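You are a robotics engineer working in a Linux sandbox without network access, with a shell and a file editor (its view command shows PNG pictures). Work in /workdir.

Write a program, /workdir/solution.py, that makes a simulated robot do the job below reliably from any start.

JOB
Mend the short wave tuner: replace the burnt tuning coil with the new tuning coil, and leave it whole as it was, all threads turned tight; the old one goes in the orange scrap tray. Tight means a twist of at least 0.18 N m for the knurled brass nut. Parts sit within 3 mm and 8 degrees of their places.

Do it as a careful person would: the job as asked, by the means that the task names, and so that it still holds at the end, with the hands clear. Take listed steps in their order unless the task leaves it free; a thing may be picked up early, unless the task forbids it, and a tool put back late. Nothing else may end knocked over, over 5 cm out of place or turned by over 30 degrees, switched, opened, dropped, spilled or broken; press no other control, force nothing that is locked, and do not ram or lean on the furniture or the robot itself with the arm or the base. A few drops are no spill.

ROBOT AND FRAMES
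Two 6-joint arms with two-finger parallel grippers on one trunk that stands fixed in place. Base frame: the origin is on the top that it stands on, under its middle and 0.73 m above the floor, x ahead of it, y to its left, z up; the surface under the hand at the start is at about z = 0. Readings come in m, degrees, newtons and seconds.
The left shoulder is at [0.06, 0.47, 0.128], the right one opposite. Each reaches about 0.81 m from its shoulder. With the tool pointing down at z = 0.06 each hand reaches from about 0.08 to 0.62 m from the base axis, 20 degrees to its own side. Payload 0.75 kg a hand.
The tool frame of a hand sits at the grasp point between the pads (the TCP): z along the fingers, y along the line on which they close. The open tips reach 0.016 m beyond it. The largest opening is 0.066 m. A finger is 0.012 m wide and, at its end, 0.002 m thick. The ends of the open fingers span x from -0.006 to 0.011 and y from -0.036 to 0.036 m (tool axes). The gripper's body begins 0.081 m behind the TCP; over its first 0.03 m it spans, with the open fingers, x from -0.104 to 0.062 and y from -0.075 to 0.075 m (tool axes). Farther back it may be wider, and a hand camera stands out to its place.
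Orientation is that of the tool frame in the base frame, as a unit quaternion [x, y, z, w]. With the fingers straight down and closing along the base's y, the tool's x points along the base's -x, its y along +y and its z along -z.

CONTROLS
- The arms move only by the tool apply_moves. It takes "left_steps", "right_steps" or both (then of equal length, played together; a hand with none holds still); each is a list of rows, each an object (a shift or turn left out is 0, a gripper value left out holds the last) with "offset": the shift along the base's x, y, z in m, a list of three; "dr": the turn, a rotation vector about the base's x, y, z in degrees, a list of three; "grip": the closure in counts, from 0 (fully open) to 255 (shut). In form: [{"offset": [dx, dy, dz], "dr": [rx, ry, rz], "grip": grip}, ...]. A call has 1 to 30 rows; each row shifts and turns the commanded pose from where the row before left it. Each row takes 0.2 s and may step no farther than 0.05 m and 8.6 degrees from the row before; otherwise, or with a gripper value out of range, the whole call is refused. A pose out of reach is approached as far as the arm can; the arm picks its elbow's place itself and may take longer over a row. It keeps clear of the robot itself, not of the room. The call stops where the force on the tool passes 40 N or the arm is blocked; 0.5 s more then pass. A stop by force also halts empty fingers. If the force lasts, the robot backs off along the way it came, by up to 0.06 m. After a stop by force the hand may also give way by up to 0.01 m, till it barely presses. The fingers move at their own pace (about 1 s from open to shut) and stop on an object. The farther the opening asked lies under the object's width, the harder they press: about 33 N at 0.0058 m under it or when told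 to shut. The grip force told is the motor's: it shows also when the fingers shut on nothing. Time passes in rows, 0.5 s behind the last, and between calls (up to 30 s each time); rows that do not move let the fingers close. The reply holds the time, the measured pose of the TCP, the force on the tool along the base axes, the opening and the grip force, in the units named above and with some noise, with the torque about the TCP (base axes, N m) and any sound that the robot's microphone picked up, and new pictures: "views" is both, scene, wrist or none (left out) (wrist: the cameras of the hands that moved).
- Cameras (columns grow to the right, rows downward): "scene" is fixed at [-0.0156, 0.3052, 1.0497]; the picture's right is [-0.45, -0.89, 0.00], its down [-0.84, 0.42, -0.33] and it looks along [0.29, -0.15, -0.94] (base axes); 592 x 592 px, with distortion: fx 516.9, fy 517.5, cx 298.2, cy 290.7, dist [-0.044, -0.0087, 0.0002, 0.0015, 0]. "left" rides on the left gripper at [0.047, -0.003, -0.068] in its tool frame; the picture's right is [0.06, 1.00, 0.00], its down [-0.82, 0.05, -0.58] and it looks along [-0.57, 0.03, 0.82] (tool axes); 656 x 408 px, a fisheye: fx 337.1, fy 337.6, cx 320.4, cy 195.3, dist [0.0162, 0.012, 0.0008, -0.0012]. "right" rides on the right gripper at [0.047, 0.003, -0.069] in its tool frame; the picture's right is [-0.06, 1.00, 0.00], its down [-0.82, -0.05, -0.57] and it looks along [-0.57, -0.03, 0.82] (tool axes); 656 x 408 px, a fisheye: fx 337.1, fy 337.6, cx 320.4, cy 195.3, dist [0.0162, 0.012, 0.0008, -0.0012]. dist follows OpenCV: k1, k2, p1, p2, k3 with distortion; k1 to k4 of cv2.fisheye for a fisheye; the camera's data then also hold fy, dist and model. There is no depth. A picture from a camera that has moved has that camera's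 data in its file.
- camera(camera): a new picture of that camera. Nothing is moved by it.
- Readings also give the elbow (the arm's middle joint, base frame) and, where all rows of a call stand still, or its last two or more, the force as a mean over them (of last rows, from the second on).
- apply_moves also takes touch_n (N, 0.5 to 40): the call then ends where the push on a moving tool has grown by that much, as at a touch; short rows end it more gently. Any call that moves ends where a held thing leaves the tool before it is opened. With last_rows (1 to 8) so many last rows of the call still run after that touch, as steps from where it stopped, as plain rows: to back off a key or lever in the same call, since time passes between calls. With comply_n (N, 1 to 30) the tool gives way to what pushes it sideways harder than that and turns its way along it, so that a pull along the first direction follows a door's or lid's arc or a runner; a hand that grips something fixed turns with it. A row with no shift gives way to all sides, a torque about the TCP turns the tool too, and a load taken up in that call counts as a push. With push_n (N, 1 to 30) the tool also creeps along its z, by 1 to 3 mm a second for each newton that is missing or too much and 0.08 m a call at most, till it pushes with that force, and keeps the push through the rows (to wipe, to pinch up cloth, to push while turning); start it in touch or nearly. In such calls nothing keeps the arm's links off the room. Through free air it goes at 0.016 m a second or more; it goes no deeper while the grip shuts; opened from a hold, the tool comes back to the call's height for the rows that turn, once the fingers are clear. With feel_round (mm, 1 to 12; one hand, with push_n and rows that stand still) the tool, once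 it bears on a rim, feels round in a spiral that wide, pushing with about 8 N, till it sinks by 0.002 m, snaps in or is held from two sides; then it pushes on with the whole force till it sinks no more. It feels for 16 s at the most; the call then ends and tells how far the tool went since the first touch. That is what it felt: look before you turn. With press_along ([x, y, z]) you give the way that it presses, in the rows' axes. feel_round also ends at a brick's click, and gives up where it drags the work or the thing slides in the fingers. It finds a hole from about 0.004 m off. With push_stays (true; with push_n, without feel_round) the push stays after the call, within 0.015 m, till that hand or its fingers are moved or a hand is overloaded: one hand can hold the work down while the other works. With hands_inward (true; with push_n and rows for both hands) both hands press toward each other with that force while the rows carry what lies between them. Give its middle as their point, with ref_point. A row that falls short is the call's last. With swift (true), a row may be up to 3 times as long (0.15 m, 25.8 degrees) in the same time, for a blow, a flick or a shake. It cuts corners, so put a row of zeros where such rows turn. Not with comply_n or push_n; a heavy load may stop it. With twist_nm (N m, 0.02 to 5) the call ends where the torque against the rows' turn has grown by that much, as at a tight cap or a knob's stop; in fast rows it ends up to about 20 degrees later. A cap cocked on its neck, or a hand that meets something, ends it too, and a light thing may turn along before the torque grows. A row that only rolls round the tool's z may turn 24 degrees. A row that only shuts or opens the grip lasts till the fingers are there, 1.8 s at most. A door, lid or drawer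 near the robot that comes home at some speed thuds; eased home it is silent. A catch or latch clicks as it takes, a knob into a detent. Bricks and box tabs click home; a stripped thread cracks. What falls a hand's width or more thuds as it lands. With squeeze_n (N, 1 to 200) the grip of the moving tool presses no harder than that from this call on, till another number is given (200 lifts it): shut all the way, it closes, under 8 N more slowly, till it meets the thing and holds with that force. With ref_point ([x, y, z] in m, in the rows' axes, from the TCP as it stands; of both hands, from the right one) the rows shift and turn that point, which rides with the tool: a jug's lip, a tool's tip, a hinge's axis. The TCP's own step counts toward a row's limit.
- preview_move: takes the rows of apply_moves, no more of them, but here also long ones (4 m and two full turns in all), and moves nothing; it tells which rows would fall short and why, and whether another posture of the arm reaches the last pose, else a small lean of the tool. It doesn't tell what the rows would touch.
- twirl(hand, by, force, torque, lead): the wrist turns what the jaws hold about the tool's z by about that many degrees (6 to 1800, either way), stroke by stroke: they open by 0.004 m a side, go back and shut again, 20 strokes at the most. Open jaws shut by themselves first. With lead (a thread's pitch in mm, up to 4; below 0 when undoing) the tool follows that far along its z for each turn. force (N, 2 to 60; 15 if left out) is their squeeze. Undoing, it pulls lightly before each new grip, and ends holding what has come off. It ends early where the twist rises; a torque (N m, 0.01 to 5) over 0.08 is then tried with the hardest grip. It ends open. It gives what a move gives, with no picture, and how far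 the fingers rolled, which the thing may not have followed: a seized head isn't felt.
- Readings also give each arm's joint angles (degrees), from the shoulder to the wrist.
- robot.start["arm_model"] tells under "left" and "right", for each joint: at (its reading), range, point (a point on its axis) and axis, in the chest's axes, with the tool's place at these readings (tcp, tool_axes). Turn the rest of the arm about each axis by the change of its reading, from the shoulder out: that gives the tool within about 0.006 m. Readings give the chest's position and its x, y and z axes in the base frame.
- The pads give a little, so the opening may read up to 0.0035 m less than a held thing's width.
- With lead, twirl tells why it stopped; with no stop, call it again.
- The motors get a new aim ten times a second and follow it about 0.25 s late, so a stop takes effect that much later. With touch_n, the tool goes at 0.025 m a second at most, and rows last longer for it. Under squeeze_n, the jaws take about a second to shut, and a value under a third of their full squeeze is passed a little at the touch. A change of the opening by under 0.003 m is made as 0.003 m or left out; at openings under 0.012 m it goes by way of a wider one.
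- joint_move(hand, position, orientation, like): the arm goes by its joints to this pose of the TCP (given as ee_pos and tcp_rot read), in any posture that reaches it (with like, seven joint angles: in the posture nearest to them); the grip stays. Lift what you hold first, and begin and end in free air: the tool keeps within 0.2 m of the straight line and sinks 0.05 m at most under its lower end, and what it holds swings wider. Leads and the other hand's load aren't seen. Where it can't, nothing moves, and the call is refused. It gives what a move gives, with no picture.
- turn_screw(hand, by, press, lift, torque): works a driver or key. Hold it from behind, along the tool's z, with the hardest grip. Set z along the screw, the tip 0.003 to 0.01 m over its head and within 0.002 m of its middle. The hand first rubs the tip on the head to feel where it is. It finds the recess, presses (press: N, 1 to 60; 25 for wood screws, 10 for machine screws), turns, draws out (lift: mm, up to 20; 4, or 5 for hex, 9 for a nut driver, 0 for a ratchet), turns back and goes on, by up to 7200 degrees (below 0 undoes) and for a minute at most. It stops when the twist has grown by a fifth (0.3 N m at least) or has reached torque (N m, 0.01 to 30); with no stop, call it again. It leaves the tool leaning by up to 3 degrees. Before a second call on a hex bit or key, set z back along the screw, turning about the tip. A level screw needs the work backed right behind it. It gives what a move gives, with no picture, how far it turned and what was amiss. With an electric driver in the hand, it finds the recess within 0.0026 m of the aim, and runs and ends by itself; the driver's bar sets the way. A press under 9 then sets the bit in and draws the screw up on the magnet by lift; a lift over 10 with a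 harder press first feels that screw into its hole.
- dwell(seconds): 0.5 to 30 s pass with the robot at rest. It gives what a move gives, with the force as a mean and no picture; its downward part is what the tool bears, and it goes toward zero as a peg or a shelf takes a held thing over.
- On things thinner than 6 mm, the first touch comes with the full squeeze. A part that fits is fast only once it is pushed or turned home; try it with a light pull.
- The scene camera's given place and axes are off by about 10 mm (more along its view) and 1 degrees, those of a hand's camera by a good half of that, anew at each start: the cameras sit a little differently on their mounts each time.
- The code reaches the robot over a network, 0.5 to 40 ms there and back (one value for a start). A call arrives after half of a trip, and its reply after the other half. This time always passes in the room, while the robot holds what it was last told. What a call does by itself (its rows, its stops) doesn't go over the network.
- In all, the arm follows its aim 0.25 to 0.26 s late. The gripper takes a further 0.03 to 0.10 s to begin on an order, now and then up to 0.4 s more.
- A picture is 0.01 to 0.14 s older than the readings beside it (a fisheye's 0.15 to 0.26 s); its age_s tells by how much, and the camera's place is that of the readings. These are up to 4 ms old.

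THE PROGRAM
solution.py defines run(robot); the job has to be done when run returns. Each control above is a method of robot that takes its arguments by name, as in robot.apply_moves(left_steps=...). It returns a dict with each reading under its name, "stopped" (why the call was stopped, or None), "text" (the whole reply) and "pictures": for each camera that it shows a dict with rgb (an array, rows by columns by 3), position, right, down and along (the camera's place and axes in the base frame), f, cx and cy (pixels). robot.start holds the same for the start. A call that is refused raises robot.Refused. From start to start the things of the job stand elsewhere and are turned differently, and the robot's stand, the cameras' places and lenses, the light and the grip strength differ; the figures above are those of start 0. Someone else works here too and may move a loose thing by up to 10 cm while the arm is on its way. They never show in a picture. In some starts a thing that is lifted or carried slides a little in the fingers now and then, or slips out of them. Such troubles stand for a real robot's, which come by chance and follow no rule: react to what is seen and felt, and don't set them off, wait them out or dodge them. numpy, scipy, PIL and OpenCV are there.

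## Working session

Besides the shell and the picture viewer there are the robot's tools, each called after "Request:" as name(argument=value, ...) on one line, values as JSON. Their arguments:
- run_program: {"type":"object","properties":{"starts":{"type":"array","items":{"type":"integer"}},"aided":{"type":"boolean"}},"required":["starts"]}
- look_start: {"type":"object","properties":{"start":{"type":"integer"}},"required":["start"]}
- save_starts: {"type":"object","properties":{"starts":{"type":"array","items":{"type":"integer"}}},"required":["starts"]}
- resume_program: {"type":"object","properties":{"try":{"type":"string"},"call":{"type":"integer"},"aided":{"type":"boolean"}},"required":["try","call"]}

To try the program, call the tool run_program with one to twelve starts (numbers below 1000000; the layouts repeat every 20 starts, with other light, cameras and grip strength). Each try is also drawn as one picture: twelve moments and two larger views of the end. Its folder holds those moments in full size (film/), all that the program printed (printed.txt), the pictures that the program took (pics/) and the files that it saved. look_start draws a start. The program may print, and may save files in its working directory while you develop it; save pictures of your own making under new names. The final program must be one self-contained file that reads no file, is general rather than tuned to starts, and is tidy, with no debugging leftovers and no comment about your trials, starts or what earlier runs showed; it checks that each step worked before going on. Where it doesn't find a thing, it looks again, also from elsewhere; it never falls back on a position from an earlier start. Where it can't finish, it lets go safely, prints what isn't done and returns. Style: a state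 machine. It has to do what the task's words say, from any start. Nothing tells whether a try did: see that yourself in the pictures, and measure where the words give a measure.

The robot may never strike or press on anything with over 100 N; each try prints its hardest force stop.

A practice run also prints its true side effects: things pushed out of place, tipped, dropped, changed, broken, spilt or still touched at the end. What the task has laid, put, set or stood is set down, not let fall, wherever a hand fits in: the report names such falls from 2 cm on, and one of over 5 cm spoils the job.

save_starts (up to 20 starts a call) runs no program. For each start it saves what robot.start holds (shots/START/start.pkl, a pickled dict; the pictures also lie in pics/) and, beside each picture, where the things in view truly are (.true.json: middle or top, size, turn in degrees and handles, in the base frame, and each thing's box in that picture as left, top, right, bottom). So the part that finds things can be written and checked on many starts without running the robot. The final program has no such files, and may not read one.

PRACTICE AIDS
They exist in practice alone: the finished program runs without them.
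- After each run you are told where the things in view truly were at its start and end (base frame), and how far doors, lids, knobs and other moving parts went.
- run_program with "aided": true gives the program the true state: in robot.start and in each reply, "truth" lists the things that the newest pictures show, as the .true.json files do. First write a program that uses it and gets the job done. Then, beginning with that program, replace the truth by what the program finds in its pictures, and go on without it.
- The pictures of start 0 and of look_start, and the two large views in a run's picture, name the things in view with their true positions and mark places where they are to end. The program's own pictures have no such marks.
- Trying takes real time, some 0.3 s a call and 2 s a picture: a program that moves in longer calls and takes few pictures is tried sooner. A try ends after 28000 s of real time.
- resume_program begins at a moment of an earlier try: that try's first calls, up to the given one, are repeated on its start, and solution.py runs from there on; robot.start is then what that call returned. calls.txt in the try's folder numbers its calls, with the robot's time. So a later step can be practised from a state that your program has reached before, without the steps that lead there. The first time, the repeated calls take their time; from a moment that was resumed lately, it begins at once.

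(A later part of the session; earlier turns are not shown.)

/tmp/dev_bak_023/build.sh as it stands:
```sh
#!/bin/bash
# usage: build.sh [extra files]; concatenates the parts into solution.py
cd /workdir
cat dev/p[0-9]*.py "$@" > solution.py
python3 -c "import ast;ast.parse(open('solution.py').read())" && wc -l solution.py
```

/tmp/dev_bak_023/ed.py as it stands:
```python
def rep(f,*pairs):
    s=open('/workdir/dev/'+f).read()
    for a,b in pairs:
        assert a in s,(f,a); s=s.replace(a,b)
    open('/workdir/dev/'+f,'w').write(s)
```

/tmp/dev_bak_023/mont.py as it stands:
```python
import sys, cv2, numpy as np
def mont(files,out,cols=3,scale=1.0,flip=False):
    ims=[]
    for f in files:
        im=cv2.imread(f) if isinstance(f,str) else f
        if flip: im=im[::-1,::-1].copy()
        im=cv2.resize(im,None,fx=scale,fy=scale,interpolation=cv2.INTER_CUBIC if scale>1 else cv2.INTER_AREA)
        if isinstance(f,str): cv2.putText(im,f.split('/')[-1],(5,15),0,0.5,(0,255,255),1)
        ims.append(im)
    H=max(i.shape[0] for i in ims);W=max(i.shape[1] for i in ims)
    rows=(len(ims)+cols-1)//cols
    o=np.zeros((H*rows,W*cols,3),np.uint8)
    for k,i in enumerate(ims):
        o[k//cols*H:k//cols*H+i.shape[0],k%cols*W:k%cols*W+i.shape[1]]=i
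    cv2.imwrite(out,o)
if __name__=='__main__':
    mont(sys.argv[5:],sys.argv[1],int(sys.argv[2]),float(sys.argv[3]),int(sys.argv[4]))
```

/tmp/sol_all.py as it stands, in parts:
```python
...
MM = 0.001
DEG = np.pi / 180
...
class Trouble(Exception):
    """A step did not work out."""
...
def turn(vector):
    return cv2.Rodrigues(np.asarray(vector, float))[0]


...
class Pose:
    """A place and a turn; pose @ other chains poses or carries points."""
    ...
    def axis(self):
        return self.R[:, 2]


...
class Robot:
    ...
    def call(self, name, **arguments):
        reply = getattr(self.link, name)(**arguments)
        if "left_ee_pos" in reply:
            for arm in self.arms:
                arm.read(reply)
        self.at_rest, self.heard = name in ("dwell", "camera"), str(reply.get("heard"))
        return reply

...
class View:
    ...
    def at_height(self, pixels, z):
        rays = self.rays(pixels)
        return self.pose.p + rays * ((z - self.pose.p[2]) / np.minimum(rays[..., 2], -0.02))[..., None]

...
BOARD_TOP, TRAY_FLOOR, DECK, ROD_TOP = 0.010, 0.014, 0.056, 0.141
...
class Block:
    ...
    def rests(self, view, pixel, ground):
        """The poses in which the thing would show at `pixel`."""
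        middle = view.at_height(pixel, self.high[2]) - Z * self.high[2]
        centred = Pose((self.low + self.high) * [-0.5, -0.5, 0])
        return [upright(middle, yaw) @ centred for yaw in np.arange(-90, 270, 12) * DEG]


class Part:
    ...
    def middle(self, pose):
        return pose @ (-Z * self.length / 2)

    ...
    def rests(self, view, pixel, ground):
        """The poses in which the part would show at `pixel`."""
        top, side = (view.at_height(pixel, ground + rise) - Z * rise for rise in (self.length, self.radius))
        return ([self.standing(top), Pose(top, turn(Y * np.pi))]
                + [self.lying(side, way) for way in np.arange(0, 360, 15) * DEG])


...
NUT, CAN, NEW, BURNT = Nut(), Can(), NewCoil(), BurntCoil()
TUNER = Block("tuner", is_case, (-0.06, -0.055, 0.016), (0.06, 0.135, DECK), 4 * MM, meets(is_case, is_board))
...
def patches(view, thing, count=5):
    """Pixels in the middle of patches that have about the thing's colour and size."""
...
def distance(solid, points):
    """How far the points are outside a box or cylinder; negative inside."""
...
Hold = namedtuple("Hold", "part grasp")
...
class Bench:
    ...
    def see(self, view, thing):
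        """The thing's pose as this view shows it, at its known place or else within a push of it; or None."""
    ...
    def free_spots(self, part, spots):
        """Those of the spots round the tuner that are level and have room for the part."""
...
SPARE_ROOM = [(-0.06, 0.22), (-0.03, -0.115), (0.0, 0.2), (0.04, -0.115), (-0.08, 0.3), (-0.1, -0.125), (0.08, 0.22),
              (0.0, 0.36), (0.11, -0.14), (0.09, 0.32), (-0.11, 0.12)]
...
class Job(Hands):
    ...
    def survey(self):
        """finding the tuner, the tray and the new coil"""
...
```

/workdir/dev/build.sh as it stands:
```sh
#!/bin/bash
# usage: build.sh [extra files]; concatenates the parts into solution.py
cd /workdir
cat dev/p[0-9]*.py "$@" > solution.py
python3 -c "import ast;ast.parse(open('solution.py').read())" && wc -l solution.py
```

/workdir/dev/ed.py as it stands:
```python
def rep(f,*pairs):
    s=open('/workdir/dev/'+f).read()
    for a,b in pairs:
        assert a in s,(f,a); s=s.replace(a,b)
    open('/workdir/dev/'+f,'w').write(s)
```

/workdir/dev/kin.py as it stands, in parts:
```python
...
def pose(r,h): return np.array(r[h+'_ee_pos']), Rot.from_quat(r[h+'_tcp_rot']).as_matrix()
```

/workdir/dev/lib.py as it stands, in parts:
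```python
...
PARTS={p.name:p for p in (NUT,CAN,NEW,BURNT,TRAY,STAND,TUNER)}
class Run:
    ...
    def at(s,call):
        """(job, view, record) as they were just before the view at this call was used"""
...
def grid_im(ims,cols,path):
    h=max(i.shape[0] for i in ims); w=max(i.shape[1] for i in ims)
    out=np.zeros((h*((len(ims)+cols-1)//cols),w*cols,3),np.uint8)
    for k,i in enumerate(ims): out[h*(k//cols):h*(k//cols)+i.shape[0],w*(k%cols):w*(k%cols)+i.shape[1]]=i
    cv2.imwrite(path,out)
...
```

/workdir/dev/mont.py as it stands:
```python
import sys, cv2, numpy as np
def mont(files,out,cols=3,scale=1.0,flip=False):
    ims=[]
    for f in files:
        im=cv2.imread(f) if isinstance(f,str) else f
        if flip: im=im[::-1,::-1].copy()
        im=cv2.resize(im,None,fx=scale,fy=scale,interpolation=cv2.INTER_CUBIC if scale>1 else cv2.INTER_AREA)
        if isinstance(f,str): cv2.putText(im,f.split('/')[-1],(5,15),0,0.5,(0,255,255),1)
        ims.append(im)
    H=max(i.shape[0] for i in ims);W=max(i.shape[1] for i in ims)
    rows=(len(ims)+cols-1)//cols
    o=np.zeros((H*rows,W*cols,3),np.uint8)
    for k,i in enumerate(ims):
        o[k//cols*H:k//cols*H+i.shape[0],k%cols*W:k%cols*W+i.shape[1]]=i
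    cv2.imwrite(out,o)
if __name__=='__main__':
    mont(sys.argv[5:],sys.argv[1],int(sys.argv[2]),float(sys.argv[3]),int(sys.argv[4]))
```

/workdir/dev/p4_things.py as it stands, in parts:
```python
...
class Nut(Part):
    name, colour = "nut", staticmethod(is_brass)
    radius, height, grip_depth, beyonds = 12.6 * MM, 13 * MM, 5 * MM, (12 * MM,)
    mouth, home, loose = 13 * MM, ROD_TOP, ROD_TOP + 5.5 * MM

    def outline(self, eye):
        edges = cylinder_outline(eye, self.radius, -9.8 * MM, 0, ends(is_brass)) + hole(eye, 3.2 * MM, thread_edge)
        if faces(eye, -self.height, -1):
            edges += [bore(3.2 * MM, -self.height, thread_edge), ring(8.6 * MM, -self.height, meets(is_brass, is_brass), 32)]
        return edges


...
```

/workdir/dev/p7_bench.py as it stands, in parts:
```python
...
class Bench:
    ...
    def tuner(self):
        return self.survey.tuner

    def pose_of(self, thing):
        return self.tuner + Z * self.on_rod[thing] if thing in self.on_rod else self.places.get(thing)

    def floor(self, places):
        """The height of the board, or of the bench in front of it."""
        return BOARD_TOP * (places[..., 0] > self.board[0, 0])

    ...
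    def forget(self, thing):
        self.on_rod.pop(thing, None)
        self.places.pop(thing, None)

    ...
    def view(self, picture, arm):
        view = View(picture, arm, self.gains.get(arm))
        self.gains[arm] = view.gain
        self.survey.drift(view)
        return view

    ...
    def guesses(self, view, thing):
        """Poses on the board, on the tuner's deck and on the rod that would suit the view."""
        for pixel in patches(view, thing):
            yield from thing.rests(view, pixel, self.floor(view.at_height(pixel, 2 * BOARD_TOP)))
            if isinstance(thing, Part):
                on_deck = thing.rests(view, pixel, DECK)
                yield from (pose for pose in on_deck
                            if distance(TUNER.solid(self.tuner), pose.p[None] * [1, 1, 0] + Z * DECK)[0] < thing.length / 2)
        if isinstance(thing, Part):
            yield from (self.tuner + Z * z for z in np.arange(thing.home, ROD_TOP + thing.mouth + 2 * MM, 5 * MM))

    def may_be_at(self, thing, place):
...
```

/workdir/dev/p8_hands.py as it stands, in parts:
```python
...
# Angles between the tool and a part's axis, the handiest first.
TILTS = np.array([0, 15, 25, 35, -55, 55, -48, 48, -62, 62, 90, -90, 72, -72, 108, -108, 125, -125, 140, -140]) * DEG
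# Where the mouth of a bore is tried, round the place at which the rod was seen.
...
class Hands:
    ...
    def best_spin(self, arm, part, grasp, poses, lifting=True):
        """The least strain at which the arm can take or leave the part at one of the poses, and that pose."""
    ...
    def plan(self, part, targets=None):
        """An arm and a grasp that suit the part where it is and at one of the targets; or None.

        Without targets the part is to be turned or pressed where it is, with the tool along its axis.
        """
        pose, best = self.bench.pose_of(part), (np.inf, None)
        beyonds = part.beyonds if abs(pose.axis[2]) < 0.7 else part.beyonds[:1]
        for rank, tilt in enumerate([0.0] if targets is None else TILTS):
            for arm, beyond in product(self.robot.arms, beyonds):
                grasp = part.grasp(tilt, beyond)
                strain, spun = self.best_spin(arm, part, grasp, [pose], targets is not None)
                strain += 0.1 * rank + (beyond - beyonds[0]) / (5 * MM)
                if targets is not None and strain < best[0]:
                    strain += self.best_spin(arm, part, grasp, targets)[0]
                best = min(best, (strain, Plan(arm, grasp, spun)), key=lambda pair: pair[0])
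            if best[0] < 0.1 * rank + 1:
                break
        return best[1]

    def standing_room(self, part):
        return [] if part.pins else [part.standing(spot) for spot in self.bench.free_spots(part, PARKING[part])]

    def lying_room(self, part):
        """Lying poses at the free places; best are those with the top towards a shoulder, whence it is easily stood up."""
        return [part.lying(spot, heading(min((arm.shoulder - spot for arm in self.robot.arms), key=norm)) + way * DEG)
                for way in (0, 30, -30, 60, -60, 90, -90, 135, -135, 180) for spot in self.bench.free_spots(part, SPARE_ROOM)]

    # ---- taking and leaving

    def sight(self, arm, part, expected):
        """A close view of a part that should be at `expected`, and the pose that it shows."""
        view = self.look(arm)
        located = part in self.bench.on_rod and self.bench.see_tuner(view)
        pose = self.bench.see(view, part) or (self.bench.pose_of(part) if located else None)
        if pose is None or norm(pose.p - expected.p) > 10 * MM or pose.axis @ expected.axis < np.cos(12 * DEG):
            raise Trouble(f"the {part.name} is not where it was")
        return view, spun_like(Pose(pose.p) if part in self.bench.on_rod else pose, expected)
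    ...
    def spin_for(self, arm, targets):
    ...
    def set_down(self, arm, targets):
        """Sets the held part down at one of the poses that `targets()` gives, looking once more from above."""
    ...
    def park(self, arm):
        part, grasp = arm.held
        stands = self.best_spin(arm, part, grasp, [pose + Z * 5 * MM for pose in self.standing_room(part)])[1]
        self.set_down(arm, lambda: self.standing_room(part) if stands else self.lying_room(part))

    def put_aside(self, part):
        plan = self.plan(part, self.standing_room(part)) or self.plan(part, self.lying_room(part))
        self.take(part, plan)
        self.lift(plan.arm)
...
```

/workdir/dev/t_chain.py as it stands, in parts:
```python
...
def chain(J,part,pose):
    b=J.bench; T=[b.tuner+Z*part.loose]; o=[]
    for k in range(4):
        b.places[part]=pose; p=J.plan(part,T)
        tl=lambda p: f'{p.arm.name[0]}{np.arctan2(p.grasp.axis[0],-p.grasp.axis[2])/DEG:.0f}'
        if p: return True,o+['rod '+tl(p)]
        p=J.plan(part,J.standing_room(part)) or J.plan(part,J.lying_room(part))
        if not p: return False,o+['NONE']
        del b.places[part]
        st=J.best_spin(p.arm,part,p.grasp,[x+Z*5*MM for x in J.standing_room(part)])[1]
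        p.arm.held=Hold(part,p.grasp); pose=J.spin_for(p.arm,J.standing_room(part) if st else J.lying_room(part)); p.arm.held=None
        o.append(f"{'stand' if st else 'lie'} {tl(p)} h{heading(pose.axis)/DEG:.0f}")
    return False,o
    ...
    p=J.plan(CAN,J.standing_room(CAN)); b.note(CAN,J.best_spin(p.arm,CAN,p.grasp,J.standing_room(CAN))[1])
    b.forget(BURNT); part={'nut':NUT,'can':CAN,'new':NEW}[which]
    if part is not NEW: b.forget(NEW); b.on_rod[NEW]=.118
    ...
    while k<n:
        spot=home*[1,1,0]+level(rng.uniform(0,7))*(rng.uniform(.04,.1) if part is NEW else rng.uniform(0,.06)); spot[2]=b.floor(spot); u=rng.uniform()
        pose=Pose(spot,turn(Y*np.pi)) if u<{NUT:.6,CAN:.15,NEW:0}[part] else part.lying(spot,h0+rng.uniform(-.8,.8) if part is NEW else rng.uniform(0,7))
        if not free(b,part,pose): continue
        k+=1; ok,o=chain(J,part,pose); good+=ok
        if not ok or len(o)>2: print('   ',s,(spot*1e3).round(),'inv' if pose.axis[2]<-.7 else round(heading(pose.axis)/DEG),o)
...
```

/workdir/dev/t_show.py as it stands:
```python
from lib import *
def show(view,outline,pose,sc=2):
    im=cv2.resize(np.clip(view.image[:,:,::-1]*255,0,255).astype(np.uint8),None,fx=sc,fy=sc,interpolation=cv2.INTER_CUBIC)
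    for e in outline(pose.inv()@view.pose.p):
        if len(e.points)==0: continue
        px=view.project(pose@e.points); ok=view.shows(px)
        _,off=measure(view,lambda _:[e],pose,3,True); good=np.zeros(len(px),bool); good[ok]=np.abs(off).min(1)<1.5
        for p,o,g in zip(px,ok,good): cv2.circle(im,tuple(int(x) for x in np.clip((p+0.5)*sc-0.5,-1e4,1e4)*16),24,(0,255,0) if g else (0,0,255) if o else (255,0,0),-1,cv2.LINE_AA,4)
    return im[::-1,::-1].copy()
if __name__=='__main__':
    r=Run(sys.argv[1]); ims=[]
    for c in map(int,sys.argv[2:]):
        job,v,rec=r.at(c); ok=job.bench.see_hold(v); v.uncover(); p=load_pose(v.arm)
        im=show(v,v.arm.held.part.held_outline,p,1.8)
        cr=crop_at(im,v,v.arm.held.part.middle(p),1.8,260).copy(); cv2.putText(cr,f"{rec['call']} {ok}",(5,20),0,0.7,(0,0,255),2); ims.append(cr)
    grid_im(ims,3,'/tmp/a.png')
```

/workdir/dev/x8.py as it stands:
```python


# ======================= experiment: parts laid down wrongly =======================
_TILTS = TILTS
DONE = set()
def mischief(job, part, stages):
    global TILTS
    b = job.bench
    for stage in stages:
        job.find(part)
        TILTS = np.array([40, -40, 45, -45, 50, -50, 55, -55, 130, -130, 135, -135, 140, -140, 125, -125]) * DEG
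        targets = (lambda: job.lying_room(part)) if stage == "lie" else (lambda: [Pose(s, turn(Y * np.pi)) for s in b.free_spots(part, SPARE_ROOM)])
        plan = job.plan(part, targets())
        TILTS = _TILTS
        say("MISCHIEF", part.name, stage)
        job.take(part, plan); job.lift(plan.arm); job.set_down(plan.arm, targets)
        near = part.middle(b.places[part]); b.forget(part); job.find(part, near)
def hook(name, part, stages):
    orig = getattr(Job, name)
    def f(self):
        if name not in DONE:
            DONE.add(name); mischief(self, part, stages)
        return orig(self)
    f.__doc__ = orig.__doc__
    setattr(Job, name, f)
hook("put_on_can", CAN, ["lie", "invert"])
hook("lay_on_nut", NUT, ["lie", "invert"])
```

```bash
cd /workdir/dev; python3 - <<'E'
from ed import rep
rep('p7_bench.py',
("""        \"\"\"Poses on the board, on the tuner's deck and on the rod that would suit the view.\"\"\"
        for pixel in patches(view, thing):
            yield from thing.rests(view, pixel, self.floor(view.at_height(pixel, 2 * BOARD_TOP)))
            if isinstance(thing, Part):
                on_deck = thing.rests(view, pixel, DECK)
                yield from (pose for pose in on_deck
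                            if distance(TUNER.solid(self.tuner), pose.p[None] * [1, 1, 0] + Z * DECK)[0] < thing.length / 2)
        if isinstance(thing, Part):
            yield from (self.tuner + Z * z for z in np.arange(thing.home, ROD_TOP + thing.mouth + 2 * MM, 5 * MM))
""","""        \"\"\"Poses on the board, on the tuner's deck, on the can and on the rod that would suit the view.\"\"\"
        ledges = []
        if isinstance(thing, Part):
            yield from (self.tuner + Z * z for z in np.arange(thing.home, ROD_TOP + thing.mouth + 2 * MM, 5 * MM))
            ledges.append((TUNER.solid(self.tuner), DECK))
        if thing is NUT and CAN in self.on_rod:
            ledges.append((CAN.solid(self.pose_of(CAN)), self.on_rod[CAN]))
        for pixel in patches(view, thing):
            yield from thing.rests(view, pixel, self.floor(view.at_height(pixel, 2 * BOARD_TOP)))
            for solid, top in ledges:
                yield from (pose for pose in thing.rests(view, pixel, top)
                            if distance(solid, thing.middle(pose)[None] * [1, 1, 0] + Z * top)[0] < 5 * MM)
"""))
rep('t_chain.py',
("; spot[2]=b.floor(spot); u=rng.uniform()","""; u=rng.uniform()
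        if os.environ.get('W'): spot=np.array([rng.uniform(.13,.49),b.tuner.p[1]+rng.uniform(-.3,.3),0]); h0=rng.uniform(0,7)
        spot[2]=b.floor(spot)
        if distance(TUNER.solid(b.tuner),spot[None]*[1,1,0]+Z*DECK)[0]<1e-6: spot[2]=DECK"""),
("b.forget(BURNT); part={'nut':NUT,'can':CAN,'new':NEW}[which]","b.forget(BURNT); part={'nut':NUT,'can':CAN,'new':NEW}[which]"))
E
(W=1 timeout 570 python3 t_chain.py nut 20 17 13 12 0 > /tmp/o1.txt 2>&1 &  (W=1 timeout 280 python3 t_chain.py can 20 17 13 12 0; W=1 timeout 280 python3 t_chain.py new 20 17 13 12 0) > /tmp/o2.txt 2>&1; wait); cat /tmp/o1.txt /tmp/o2.txt
```

```text
    17 [334. -26.  56.] inv ['NONE']
    17 [416. -36.  10.] inv ['NONE']
    17 [318. -49.  56.] 53 ['NONE']
17 nut [ 154. -172.    7.] 17/20 t33
    13 [ 366. -244.   10.] inv ['NONE']
    13 [452. -61.  10.] inv ['NONE']
13 nut [ 154. -177.    7.] 18/20 t25
    12 [462. 242.  10.] 16 ['lie l-108 h144', 'lie l-90 h134', 'rod l-62']
    12 [ 405. -274.   10.] inv ['NONE']
    12 [386.  36.  56.] 3 ['NONE']
    12 [470.  -0.  10.] -62 ['NONE']
    12 [451. 131.  10.] inv ['NONE']
12 nut [158. 160.   7.] 16/20 t31
    0 [ 354. -194.   10.] inv ['NONE']
    0 [474.  56.  10.] inv ['NONE']
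    0 [296. 211.  10.] -148 ['NONE']
    0 [426.  44.  10.] -38 ['NONE']
    0 [ 433. -204.   10.] inv ['NONE']
    0 [425. 132.  10.] inv ['NONE']
    0 [ 435. -157.   10.] inv ['NONE']
0 nut [155. 140.   7.] 13/20 t34
    17 [473.  -9.  10.] -103 ['NONE']
    17 [ 380. -173.   10.] -179 ['NONE']
    17 [457. -18.  10.] inv ['NONE']
17 can [ 239. -217.   46.] 17/20 t19
    13 [444. -88.  10.] -117 ['NONE']
13 can [ 239. -164.   46.] 19/20 t9
    12 [392.  75.  56.] -145 ['NONE']
    12 [462. 132.  10.] inv ['NONE']
    12 [449. 103.  10.] -87 ['NONE']
12 can [ 235. -107.   46.] 17/20 t14
    0 [ 450. -109.   10.] 116 ['NONE']
    0 [426.   5.  10.] inv ['NONE']
    0 [440. -96.  10.] -91 ['NONE']
    0 [458.  93.  10.] 78 ['NONE']
0 can [236. -67.  46.] 16/20 t15
    17 [373. -31.  56.] 35 ['NONE']
17 new [284. 146.  26.] 19/20 t19
13 new [367. 311.  26.] 20/20 t24
12 new [383. 285.  26.] 20/20 t15
    0 [ 446. -209.   10.] 103 ['NONE']
0 new [281. 270.  26.] 19/20 t23
```

```bash
cd /workdir/dev; python3 - <<'E'
from ed import rep
rep('p4_things.py',("5 * MM, (12 * MM,)","5 * MM, (12 * MM, 15 * MM)"))
rep('p8_hands.py',
("125, -125, 140, -140]) * DEG","125, -125, 140, -140,\n                  180, 155]) * DEG"),
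("part.beyonds if abs(pose.axis[2]) < 0.7 else","part.beyonds if pose.axis[2] < 0.7 else"),
("""    # ---- taking and leaving
""","""    def inverted_room(self, part):
        return [Pose(spot, turn(Y * np.pi)) for spot in self.bench.free_spots(part, SPARE_ROOM)]

    @property
    def rooms(self):
        return self.standing_room, self.lying_room, self.inverted_room

    # ---- taking and leaving
"""),
("""        stands = self.best_spin(arm, part, grasp, [pose + Z * 5 * MM for pose in self.standing_room(part)])[1]
        self.set_down(arm, lambda: self.standing_room(part) if stands else self.lying_room(part))

    def put_aside(self, part):
        plan = self.plan(part, self.standing_room(part)) or self.plan(part, self.lying_room(part))
""","""        for room in self.rooms:
            if self.best_spin(arm, part, grasp, [pose + Z * 5 * MM for pose in room(part)])[1]:
                return self.set_down(arm, lambda: room(part))
        raise Trouble(f"there is no place for the {part.name} as it is held")

    def put_aside(self, part):
        \"\"\"Brings a part to a free place, as near upright as one grip can.\"\"\"
        plan = next(filter(None, (self.plan(part, room(part)) for room in self.rooms)), None)
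"""))
rep('t_chain.py',
("p=J.plan(part,J.standing_room(part)) or J.plan(part,J.lying_room(part))\n","p=next(filter(None,(J.plan(part,r(part)) for r in J.rooms)),None)\n"),
("""        st=J.best_spin(p.arm,part,p.grasp,[x+Z*5*MM for x in J.standing_room(part)])[1]
        p.arm.held=Hold(part,p.grasp); pose=J.spin_for(p.arm,J.standing_room(part) if st else J.lying_room(part)); p.arm.held=None
        o.append(f"{'stand' if st else 'lie'} {tl(p)}""","""        room=next(r for r in J.rooms if J.best_spin(p.arm,part,p.grasp,[x+Z*5*MM for x in r(part)])[1])
        p.arm.held=Hold(part,p.grasp); pose=J.spin_for(p.arm,room(part)); p.arm.held=None
        o.append(f"{room.__name__[:5]} {tl(p)}"""))
E
(W=1 timeout 570 python3 t_chain.py nut 20 17 13 12 0 > /tmp/o1.txt 2>&1 &  (W=1 timeout 280 python3 t_chain.py can 20 17 13 12 0) > /tmp/o2.txt 2>&1; wait); cat /tmp/o1.txt /tmp/o2.txt
```

```text
    17 [334. -26.  56.] inv ['NONE']
    17 [416. -36.  10.] inv ['NONE']
17 nut [ 154. -172.    7.] 18/20 t87
    13 [ 366. -244.   10.] inv ['NONE']
    13 [452. -61.  10.] inv ['inver r180 h0', 'lying r140 h-60', 'rod r55']
13 nut [ 154. -177.    7.] 19/20 t64
    12 [462. 242.  10.] 16 ['lying l-108 h144', 'lying l-90 h134', 'rod l-62']
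    12 [451. 131.  10.] inv ['inver l180 h0', 'lying l140 h-156', 'rod l-55']
12 nut [158. 160.   7.] 20/20 t73
    0 [ 354. -194.   10.] inv ['NONE']
    0 [474.  56.  10.] inv ['inver l155 h0', 'lying l140 h-149', 'rod l-55']
    0 [296. 211.  10.] -148 ['NONE']
    0 [426.  44.  10.] -38 ['NONE']
    0 [ 433. -204.   10.] inv ['inver r180 h0', 'lying l140 h-149', 'rod l-55']
    0 [425. 132.  10.] inv ['inver l180 h0', 'lying l140 h-149', 'rod l-55']
    0 [ 435. -157.   10.] inv ['inver r180 h0', 'lying l140 h-149', 'rod l-55']
0 nut [155. 140.   7.] 17/20 t117
    17 [473.  -9.  10.] -103 ['NONE']
    17 [ 380. -173.   10.] -179 ['NONE']
    17 [457. -18.  10.] inv ['NONE']
17 can [ 239. -217.   46.] 17/20 t25
    13 [444. -88.  10.] -117 ['NONE']
13 can [ 239. -164.   46.] 19/20 t10
    12 [392.  75.  56.] -145 ['NONE']
    12 [462. 132.  10.] inv ['inver l180 h0', 'lying l140 h-162', 'rod l55']
    12 [449. 103.  10.] -87 ['NONE']
12 can [ 235. -107.   46.] 18/20 t21
    0 [ 450. -109.   10.] 116 ['NONE']
    0 [426.   5.  10.] inv ['NONE']
    0 [440. -96.  10.] -91 ['NONE']
    0 [458.  93.  10.] 78 ['NONE']
0 can [236. -67.  46.] 16/20 t18
```

```bash
cd /workdir; dev/build.sh dev/debug.py dev/x8.py; cd dev; (python3 t_reg.py -r 024_start13 024_start17 022_start3 | tail -22) & python3 t_all.py 14 19 2>&1 | tail -4; wait
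```

```text
2211 solution.py
14 y0.06 nut l t0 s0.0/0.0 | can l t0 s0.0/0.2 [-0.1  -0.12] | pull l t20 s0.0 hold s0.2 | scrap r t-55 s0.2/0.2 | new h98 l t-55 s1.0/0.2 b7 | plug l t0 s0.0 | can l t0 s0.2/0.0 t4
19 y-0.09 nut r t0 s0.0/0.0 | can r t0 s0.0/0.0 [-0.1  -0.12] | pull l t28 s0.0 hold s0.2 | scrap r t-55 s0.1/0.2 | new h-87 l t-55 s0.2/0.3 b7 | plug r t0 s0.0 | can r t0 s0.0/0.0 t3
024_start17 521 see nut nut [-0.8 -1.3  2. ] 0 36 0.69 [1.12] dist 0.2
024_start17 524 see nut nut [-2.7  1.6  1. ] 1 73 1.0 [2.36] dist 0.18
024_start17 598 see nut nut [-2.2  0.7  4.1] -3 34 0.65 [1.06] dist 0.21
024_start17 672 see nut nut [-1.3 -0.5  3.6] -3 30 0.57 [1.21] dist 0.2
024_start17 675 see nut nut [-2.7  1.4  1.6] 2 73 1.0 [2.44] dist 0.17
024_start17 681 see nut nut [-2.  1.  2.] -3 31 0.58 [1.11] dist 0.2
022_start3 152 see new coil new coil [-1.4  0.2  0.3] 0 102 0.74 [1.09] dist 0.37
('hold', 'burnt coil', '') 6 med [1.98 0.45 0.75 0.  ] min share 0.58
('hold', 'can', '') 20 med [2.22 0.36 0.81 0.  ] min share 0.68
('hold', 'new coil', '') 14 med [1.79 0.65 0.72 0.  ] min share 0.66
('hold', 'nut', '') 19 med [1.53 0.58 0.91 0.  ] min share 0.73
('see ', 'burnt coil', '') 9 med [1.97 0.37 0.79 1.  ] min share 0.4
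('see ', 'burnt coil', 'rod') 12 med [0.92 2.1  0.83 0.  ] min share 0.57
('see ', 'can', '') 26 med [1.9  0.43 0.78 0.05] min share 0.5
('see ', 'can', 'rod') 9 med [1.26 0.13 0.72 0.  ] min share 0.69
('see ', 'new coil', '') 16 med [3.11 0.45 0.85 0.49] min share 0.73
('see ', 'new coil', 'rod') 9 med [1.84 0.92 0.57 0.  ] min share 0.51
('see ', 'nut', '') 71 med [3.08 1.23 0.88 0.69] min share 0.54
('see ', 'nut', 'rod') 52 med [0.66 0.72 0.89 0.  ] min share 0.79
```

Request:
run_program(starts=[14,19], aided=true)

```text
start 14: the program ran to its end; ended at 1351 s after 846 calls; force stops 0; side effects: none; picture: runs/025_start14/film.png
truly, at the start (base frame, m): screening can middle [0.345, 0.06, 0.092], turned -90.0 degrees; new tuning coil middle [0.279, 0.228, 0.026], turned -174.0 degrees; knurled brass nut middle [0.345, 0.06, 0.134], turned -90.0 degrees; orange scrap tray top [0.345, -0.18, 0.014], turned -90.0 degrees; tuner case middle [0.345, 0.1, 0.076], turned -90.0 degrees; tuner repair board middle [0.365, 0.1, 0.01], turned -90.0 degrees; orange scrap tray middle [0.345, -0.18, 0.025], turned -90.0 degrees; tuner leaflet middle [0.645, 0.328, 0.133], turned -90.0 degrees; blue antistatic t-shirt middle [0.635, -0.018, 0.049], its own corners (two of the hem, then the upper outer ends) [[0.543, -0.026, 0.01], [0.645, 0.002, 0.007], [0.554, -0.146, 0.017], [0.567, 0.042, 0.006]], the middle of its top edge [0.743, -0.049, 0.01], 12% lying open; washing basket middle [0.643, -0.04, 0.06], turned -90.0 degrees
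truly, at the end (base frame, m): screening can middle [0.339, 0.258, 0.046], turned 119.0 degrees; new tuning coil middle [0.345, 0.059, 0.088], turned -89.0 degrees; knurled brass nut middle [0.234, 0.184, 0.022], turned -91.0 degrees; burnt tuning coil middle [0.345, -0.177, 0.03], turned 0.0 degrees; orange scrap tray top [0.345, -0.181, 0.014], turned -90.0 degrees; blue measuring lead middle [0.461, -0.425, 0.002]; yellow measuring lead middle [0.462, -0.372, 0.002]; orange scrap tray middle [0.345, -0.181, 0.025], turned -90.0 degrees; black measuring lead middle [0.461, 0.572, 0.002]; tuner case middle [0.345, 0.099, 0.076], turned -90.0 degrees; red measuring lead middle [0.461, 0.625, 0.002]; tuner repair board middle [0.365, 0.099, 0.01], turned -90.0 degrees; blue test plug middle [0.592, -0.411, 0.007], turned -90.0 degrees; yellow test plug middle [0.592, -0.386, 0.007], turned -90.0 degrees; blue test plug middle [0.592, -0.439, 0.007], turned -90.0 degrees; yellow test plug middle [0.592, -0.358, 0.007], turned -90.0 degrees
437 Trouble in putting the can back: the left hand did not get where it had to go
445 Trouble in putting the can back: the can is not where it was
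455 Trouble in putting the can back: the can is not where it was
471 Trouble in putting the can back: the can is not where it was
484 Trouble in putting the can back: the can is not where it was
505 Trouble in putting the can back: the left hand did not get where it had to go
596 Trouble in putting the nut on the rod: the nut is not where it was
627 Trouble in putting the nut on the rod: the nut is not where it was
643 Trouble in putting the nut on the rod: no hand can take the nut where it is
657 Trouble in putting the nut on the rod: the left hand did not get where it had to go
671 Trouble in putting the nut on the rod: no hand can take the nut where it is
688 Trouble in putting the nut on the rod: the nut is not where it was
714 Trouble in putting the nut on the rod: the nut is not where it was
732 Trouble in putting the nut on the rod: no hand can take the nut where it is
744 Trouble in putting the nut on the rod: the left hand did not get where it had to go
758 Trouble in putting the nut on the rod: no hand can take the nut where it is
773 Trouble in putting the nut on the rod: the nut is not where it was
790 Trouble in putting the nut on the rod: no hand can take the nut where it is
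804 Trouble in putting the nut on the rod: no hand can take the nut where it is
827 Trouble in putting the nut on the rod: the nut is not where it was
843 Trouble in putting the nut on the rod: no hand can take the nut where it is
846 Not done: putting the nut on the rod, and the steps after it.

start 19: the program ran to its end; ended at 1356 s after 1074 calls; force stops 0; side effects: none; picture: runs/025_start19/film.png
truly, at the start (base frame, m): screening can middle [0.345, -0.09, 0.092], turned -90.0 degrees; new tuning coil middle [0.364, 0.26, 0.026], turned 175.0 degrees; knurled brass nut middle [0.345, -0.09, 0.134], turned -90.0 degrees; orange scrap tray top [0.345, -0.33, 0.014], turned -90.0 degrees; tuner case middle [0.345, -0.05, 0.076], turned -90.0 degrees; orange scrap tray middle [0.345, -0.33, 0.025], turned -90.0 degrees; tuner repair board middle [0.365, -0.05, 0.01], turned -90.0 degrees; yellow measuring lead middle [0.462, -0.522, 0.002]; blue antistatic t-shirt middle [0.635, -0.168, 0.049], its own corners (two of the hem, then the upper outer ends) [[0.543, -0.176, 0.01], [0.645, -0.148, 0.007], [0.554, -0.296, 0.017], [0.567, -0.108, 0.006]], the middle of its top edge [0.743, -0.199, 0.01], 12% lying open; washing basket middle [0.643, -0.19, 0.06], turned -90.0 degrees; blue measuring lead middle [0.461, -0.575, 0.002]; tuner leaflet middle [0.645, 0.178, 0.133], turned -90.0 degrees
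truly, at the end (base frame, m): screening can middle [0.345, -0.091, 0.092], turned 38.0 degrees; knurled brass nut middle [0.345, -0.091, 0.134], turned -2.0 degrees; burnt tuning coil middle [0.345, -0.335, 0.03], turned 0.0 degrees; orange scrap tray top [0.345, -0.331, 0.014], turned -90.0 degrees; orange scrap tray middle [0.345, -0.331, 0.025], turned -90.0 degrees; black measuring lead middle [0.461, 0.422, 0.002]; red measuring lead middle [0.461, 0.475, 0.002]; yellow measuring lead middle [0.462, -0.522, 0.002]; blue measuring lead middle [0.461, -0.575, 0.002]; black test plug middle [0.592, 0.408, 0.007], turned -90.0 degrees; black test plug middle [0.592, 0.436, 0.007], turned -90.0 degrees; red test plug middle [0.592, 0.461, 0.007], turned -90.0 degrees; red test plug middle [0.592, 0.489, 0.007], turned -90.0 degrees; yellow test plug middle [0.592, -0.508, 0.007], turned -90.0 degrees; yellow test plug middle [0.592, -0.536, 0.007], turned -90.0 degrees; tuner case middle [0.345, -0.051, 0.076], turned -90.0 degrees
419 Trouble in putting the can back: the can does not hang as it should
453 Trouble in putting the can back: no hand can take the can where it is
645 Trouble in putting the nut on the rod: the nut does not hang as it should
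679 Trouble in putting the nut on the rod: the nut does not hang as it should
1066 The nut took 0.28 N m after 6.0 turns.
1074 The tuner is mended.
```

```bash
cd /workdir; dev/L 025_start14 372 700 175 | grep -v " view\|exert\|scrap tray\|burnt coil\|stand\|feel 7\|settle\|reset aim\|STATE recover"
```

```text
 375   see can 51/0.71 [213.9 -88.1  36. ]  err [-2.   3.1 -0.9] tilt 90/90
 378   see can 118/0.90 [214.1 -88.   37.1]  err [-1.8  3.2  0. ] tilt 90/90
 381   see can 88/0.67 [214.  -87.8  36.9]  err [-1.9  3.3 -0.2] tilt 90/90
 384   see can 119/0.91 [214.  -87.7  37. ]  err [-1.8  3.4 -0.1] tilt 90/90
 384 plan can ('left', 135, array([  58.7,   48.3,   61.8,   47.7,   70.9, -101. ]))
 384 MISCHIEF can invert
 389   see can 64/0.81 [212.2 -89.2  37.9]  err [-3.7  2.   0.3] tilt 89/90
 394 gripped l w 52.6 up 2.2 tw 0.02 load [-132.5 -149.1   37.1]
 404   hold True 3 30/1.00 change [ 0.7  0.3 -0.7 -0.2  0.3 -0.2] err [-2.8  2.9  1.7] tilt 90/90
 408   hold False 9 2/0.07 change [0. 0. 0. 0. 0. 0.] err [-5.7  4.5  0.9] tilt 179/179
 411   feel -8.7 False 2 l w 52.6 up 4.8 tw -0.07 load [ -3.2 200.1  10.4]
 411 lowered 0.4 l w 52.6 up 4.8 tw -0.07 load [ -3.2 200.1  10.4]
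 417   see can 0/0.00 None  
 420   see can 0/0.00 None  
 423   see can 40/0.60 [300.9 158.1  80.3]  err [-38.6 -64.1  31.5] tilt 85/180
 426   see can 48/0.43 [310.6 154.   79.9]  err [-29.3 -68.3  29.5] tilt 83/180
 426 STATE put_on_can
 429   see can 45/0.64 [304.1 197.7  36. ]  err [-34.2 -96.3  -9.3] tilt 91/180
 432   see can 37/0.28 None  
 436   see can 34/0.56 [363.1  78.5  85.5]  err [  23.5 -180.     3.5] tilt 1/180
 436 plan can ('left', -62, array([ 74.5,  34.2,  92.5, -66.4,  69.7, -56.3]))
 437 PRINT Trouble in putting the can back: the left hand did not get where it had to go
 437 STATE put_on_can
 441   see can 52/0.40 [345.   47.8  83.5]  err [   5.5 -207.9    1.6] tilt 4/180
 441 plan can ('right', -48, array([47.9, 35.7, 83.4, 62.7, 47.5, 84.3]))
 445   see can 8/0.06 None  
 445 PRINT Trouble in putting the can back: the can is not where it was
 445 STATE put_on_can
 449   see can 40/0.31 None  
 452   see can 54/0.41 [359.8  63.3  85.5]  err [  18.1 -194.6    3.6] tilt 4/180
 452 plan can ('left', -62, array([ 73.8,  47.3,  65.8, -53.6,  91. , -62.7]))
 455   see can 56/0.43 [366.9  91.8  83.1]  err [  27.  -167.6    1.2] tilt 3/180
 455 PRINT Trouble in putting the can back: the can is not where it was
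 457 STATE put_on_can
 461   see can 36/0.56 [359.8  53.3  65.1]  err [ -14.8 -206.2   24.2] tilt 98/180
 464   see can 20/0.15 None  
 468   see can 67/0.51 [404.7  76.7  82.9]  err [  64.6 -182.     0.9] tilt 2/180
 468 plan can ('right', -55, array([44.1, 49.4, 59.1, 58.1, 58.4, 92.7]))
 471   see can 71/0.54 [282.5  98.4  82.6]  err [ -57.2 -159.2    0.6] tilt 1/180
 471 PRINT Trouble in putting the can back: the can is not where it was
 473 STATE put_on_can
 477   see can 40/0.56 [348.   59.5  81.5]  err [ -27. -199.   35.] tilt 89/180
 480   see can 67/0.50 [408.3  64.3  82.8]  err [  68.2 -194.     0.8] tilt 2/180
 480 plan can ('left', 0, array([  49.6,   41.4,   57.7,    1.8,   79.4, -130.6]))
 484   see can 16/0.16 None  
 484 PRINT Trouble in putting the can back: the can is not where it was
 484 STATE put_on_can
 488   see can 19/0.15 None  
 491   see can 18/0.14 None  
 494   see can 27/0.23 None  
 497   see can 39/0.62 [302.5 195.   36. ]  err [-35.7 -99.   -9.2] tilt 91/180
 500   see can 42/0.32 None  
 504   see can 39/0.59 [363.1  81.6  84. ]  err [  23.7 -177.1    2. ] tilt 1/180
 504 plan can ('left', -62, array([ 74.4,  33.8,  93.6, -67. ,  69.2, -55.2]))
 505 PRINT Trouble in putting the can back: the left hand did not get where it had to go
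 505 STATE put_on_can
 509   see can 44/0.35 None  
 512   see can 64/0.52 [342.5  64.   85.3] rod err [   6.9 -196.7    3.6] tilt 7/180
 515   see nut 61/0.85 [153.4 142.5  13.1]  err [-4.6  1.5 -0.4] tilt 0/0
 515 plan nut ('left', -40, array([71.3, 36.4, 87.1,  6.2, 93.6,  8.7]))
 515 MISCHIEF nut lie
 519   see nut 57/0.78 [153.  143.5  13.1]  err [-5.   2.5 -0.4] tilt 1/0
 522 gripped l w 25.2 up 2.0 tw 0.06 load [-185.5   85.2   13. ]
 530   hold True 9 26/0.50 change [0. 0. 0. 0. 0. 0.] err [-5.2  2.8  0.1] tilt 1/0
 533   hold True 3 54/0.96 change [-0.1  0.  -1.2 -0.5  0.5 -0.4] err [-5.7  4.5 -0.7] tilt 89/89
 537   feel -9.1 False 3 l w 25.2 up 6.8 tw 0.04 load [-116.7  122.8   22.7]
 537 lowered 0.1 l w 25.2 up 6.8 tw 0.04 load [-116.7  122.8   22.7]
 544   see nut 44/0.83 [ 518.8 -137.3   22.6]  err [ 279.4 -324.9    0.7] tilt 91/90
 548   see nut 0/0.00 None  
 552   see nut 0/0.00 None  
 556   see nut 0/0.00 None  
 559   see nut 0/0.00 None  
 562   see nut 0/0.00 None  
 565   see nut 0/0.00 None  
 568   see nut 0/0.00 None  
 572   see nut 0/0.00 None  
 576   see nut 0/0.00 None  
 579   see nut 0/0.00 None  
 583   see nut 45/0.87 [387.6 -28.5  22.6]  err [ 147.6 -215.     0.7] tilt 91/90
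 587   see nut 0/0.00 None  
 591   see nut 0/0.00 None  
 591 plan nut ('right', 135, array([ 63.8,  28.1, 101. , -66. ,  32.8,  94.3]))
 591 MISCHIEF nut invert
 596   see nut 0/0.00 None  
 596 PRINT Trouble in putting the nut on the rod: the nut is not where it was
 596 STATE lay_on_nut
 601   see nut 0/0.00 None  
 604   see nut 0/0.00 None  
 607   see nut 0/0.00 None  
 610   see nut 0/0.00 None  
 614   see nut 47/0.90 [376.7 -24.7  22.6]  err [ 148.6 -205.9    0.7] tilt 91/90
 618   see nut 0/0.00 None  
 622   see nut 0/0.00 None  
 622 plan nut ('right', -55, array([ 61.6,  29.5,  94.2, -41.6,  34.5,  67.3]))
 627   see nut 0/0.00 None  
 627 PRINT Trouble in putting the nut on the rod: the nut is not where it was
 627 STATE lay_on_nut
 632   see nut 0/0.00 None  
 635   see nut 41/0.79 [325.1 136.   67.6]  err [ 84.8 -49.6  45.5] tilt 89/90
 639   see nut 0/0.00 None  
 643   see nut 0/0.00 None  
 643 plan nut None
 643 plan nut None
 643 plan nut None
 643 plan nut None
 643 PRINT Trouble in putting the nut on the rod: no hand can take the nut where it is
 645 STATE lay_on_nut
 649   see nut 42/0.81 [363.1   5.7  67.7]  err [ 134.9 -175.4   45.9] tilt 92/90
 652   see nut 0/0.00 None  
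 656   see nut 0/0.00 None  
 656 plan nut ('left', 35, array([ 75.3,  53. ,  52.5, -54.8,  88.5, -70.2]))
 657 PRINT Trouble in putting the nut on the rod: the left hand did not get where it had to go
 657 STATE lay_on_nut
 661   see nut 0/0.00 None  
 664   see nut 47/0.90 [407.4  89.2  22.9]  err [ 175.3 -101.     0.9] tilt 90/90
 667   see nut 0/0.00 None  
 671   see nut 0/0.00 None  
 671 plan nut None
 671 plan nut None
 671 plan nut None
 671 plan nut None
 671 PRINT Trouble in putting the nut on the rod: no hand can take the nut where it is
 673 STATE lay_on_nut
 677   see nut 36/0.72 [320.6  14.1  68.3]  err [  92.8 -171.9   46.3] tilt 90/90
 680   see nut 0/0.00 None  
 684   see nut 0/0.00 None  
 684 plan nut ('right', 48, array([ 76. ,  34.5,  80.3, -52.7,  63.4, -52.4]))
 688   see nut 39/0.75 [393.8 137.4  70.7]  err [164.9 -50.7  48.6] tilt 89/90
 688 PRINT Trouble in putting the nut on the rod: the nut is not where it was
 690 STATE lay_on_nut
 694   see nut 0/0.00 None  
 697   see nut 0/0.00 None  
 700   see nut 42/0.81 [374.9 -23.6  22.6]  err [ 146.8 -204.8    0.6] tilt 90/90
```

```bash
cd /workdir/dev; cat > t_see.py <<'E'
"""t_see.py RUN part call... : replays see() and draws the result"""
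from t_show import *
import lib
r=Run(sys.argv[1]); part=PARTS[sys.argv[2]]; ims=[]
for c in map(int,sys.argv[3:]):
    job,v,rec=r.at(c); b=job.bench; b.survey.covariance*=0.02; b.board=np.array([[b.tuner.p[0]-.145,-.5],[.53,.6]])
    F=[]; pl=lib.plausible; lib.plausible=lambda f:(F.append(f),pl(f))[1]
    p=b.see(v,part); lib.plausible=pl
    im=show(v,part.outline if F[-1].pose else (lambda e:[]),F[-1].pose or Pose(),0.8)
    cv2.putText(im,f"{rec['call']} {F[-1].found}/{F[-1].share:.2f} {p is not None}",(5,20),0,0.7,(0,0,255),2); ims.append(im)
grid_im(ims,3,'/tmp/a.png')
E
python3 t_see.py 025_start14 can 417 420 423 426 429 436 468 480 512 && cp /tmp/a.png /tmp/b.png && python3 t_see.py 025_start14 nut 544 583 614 635 649 688
```

```text
(no output)
```

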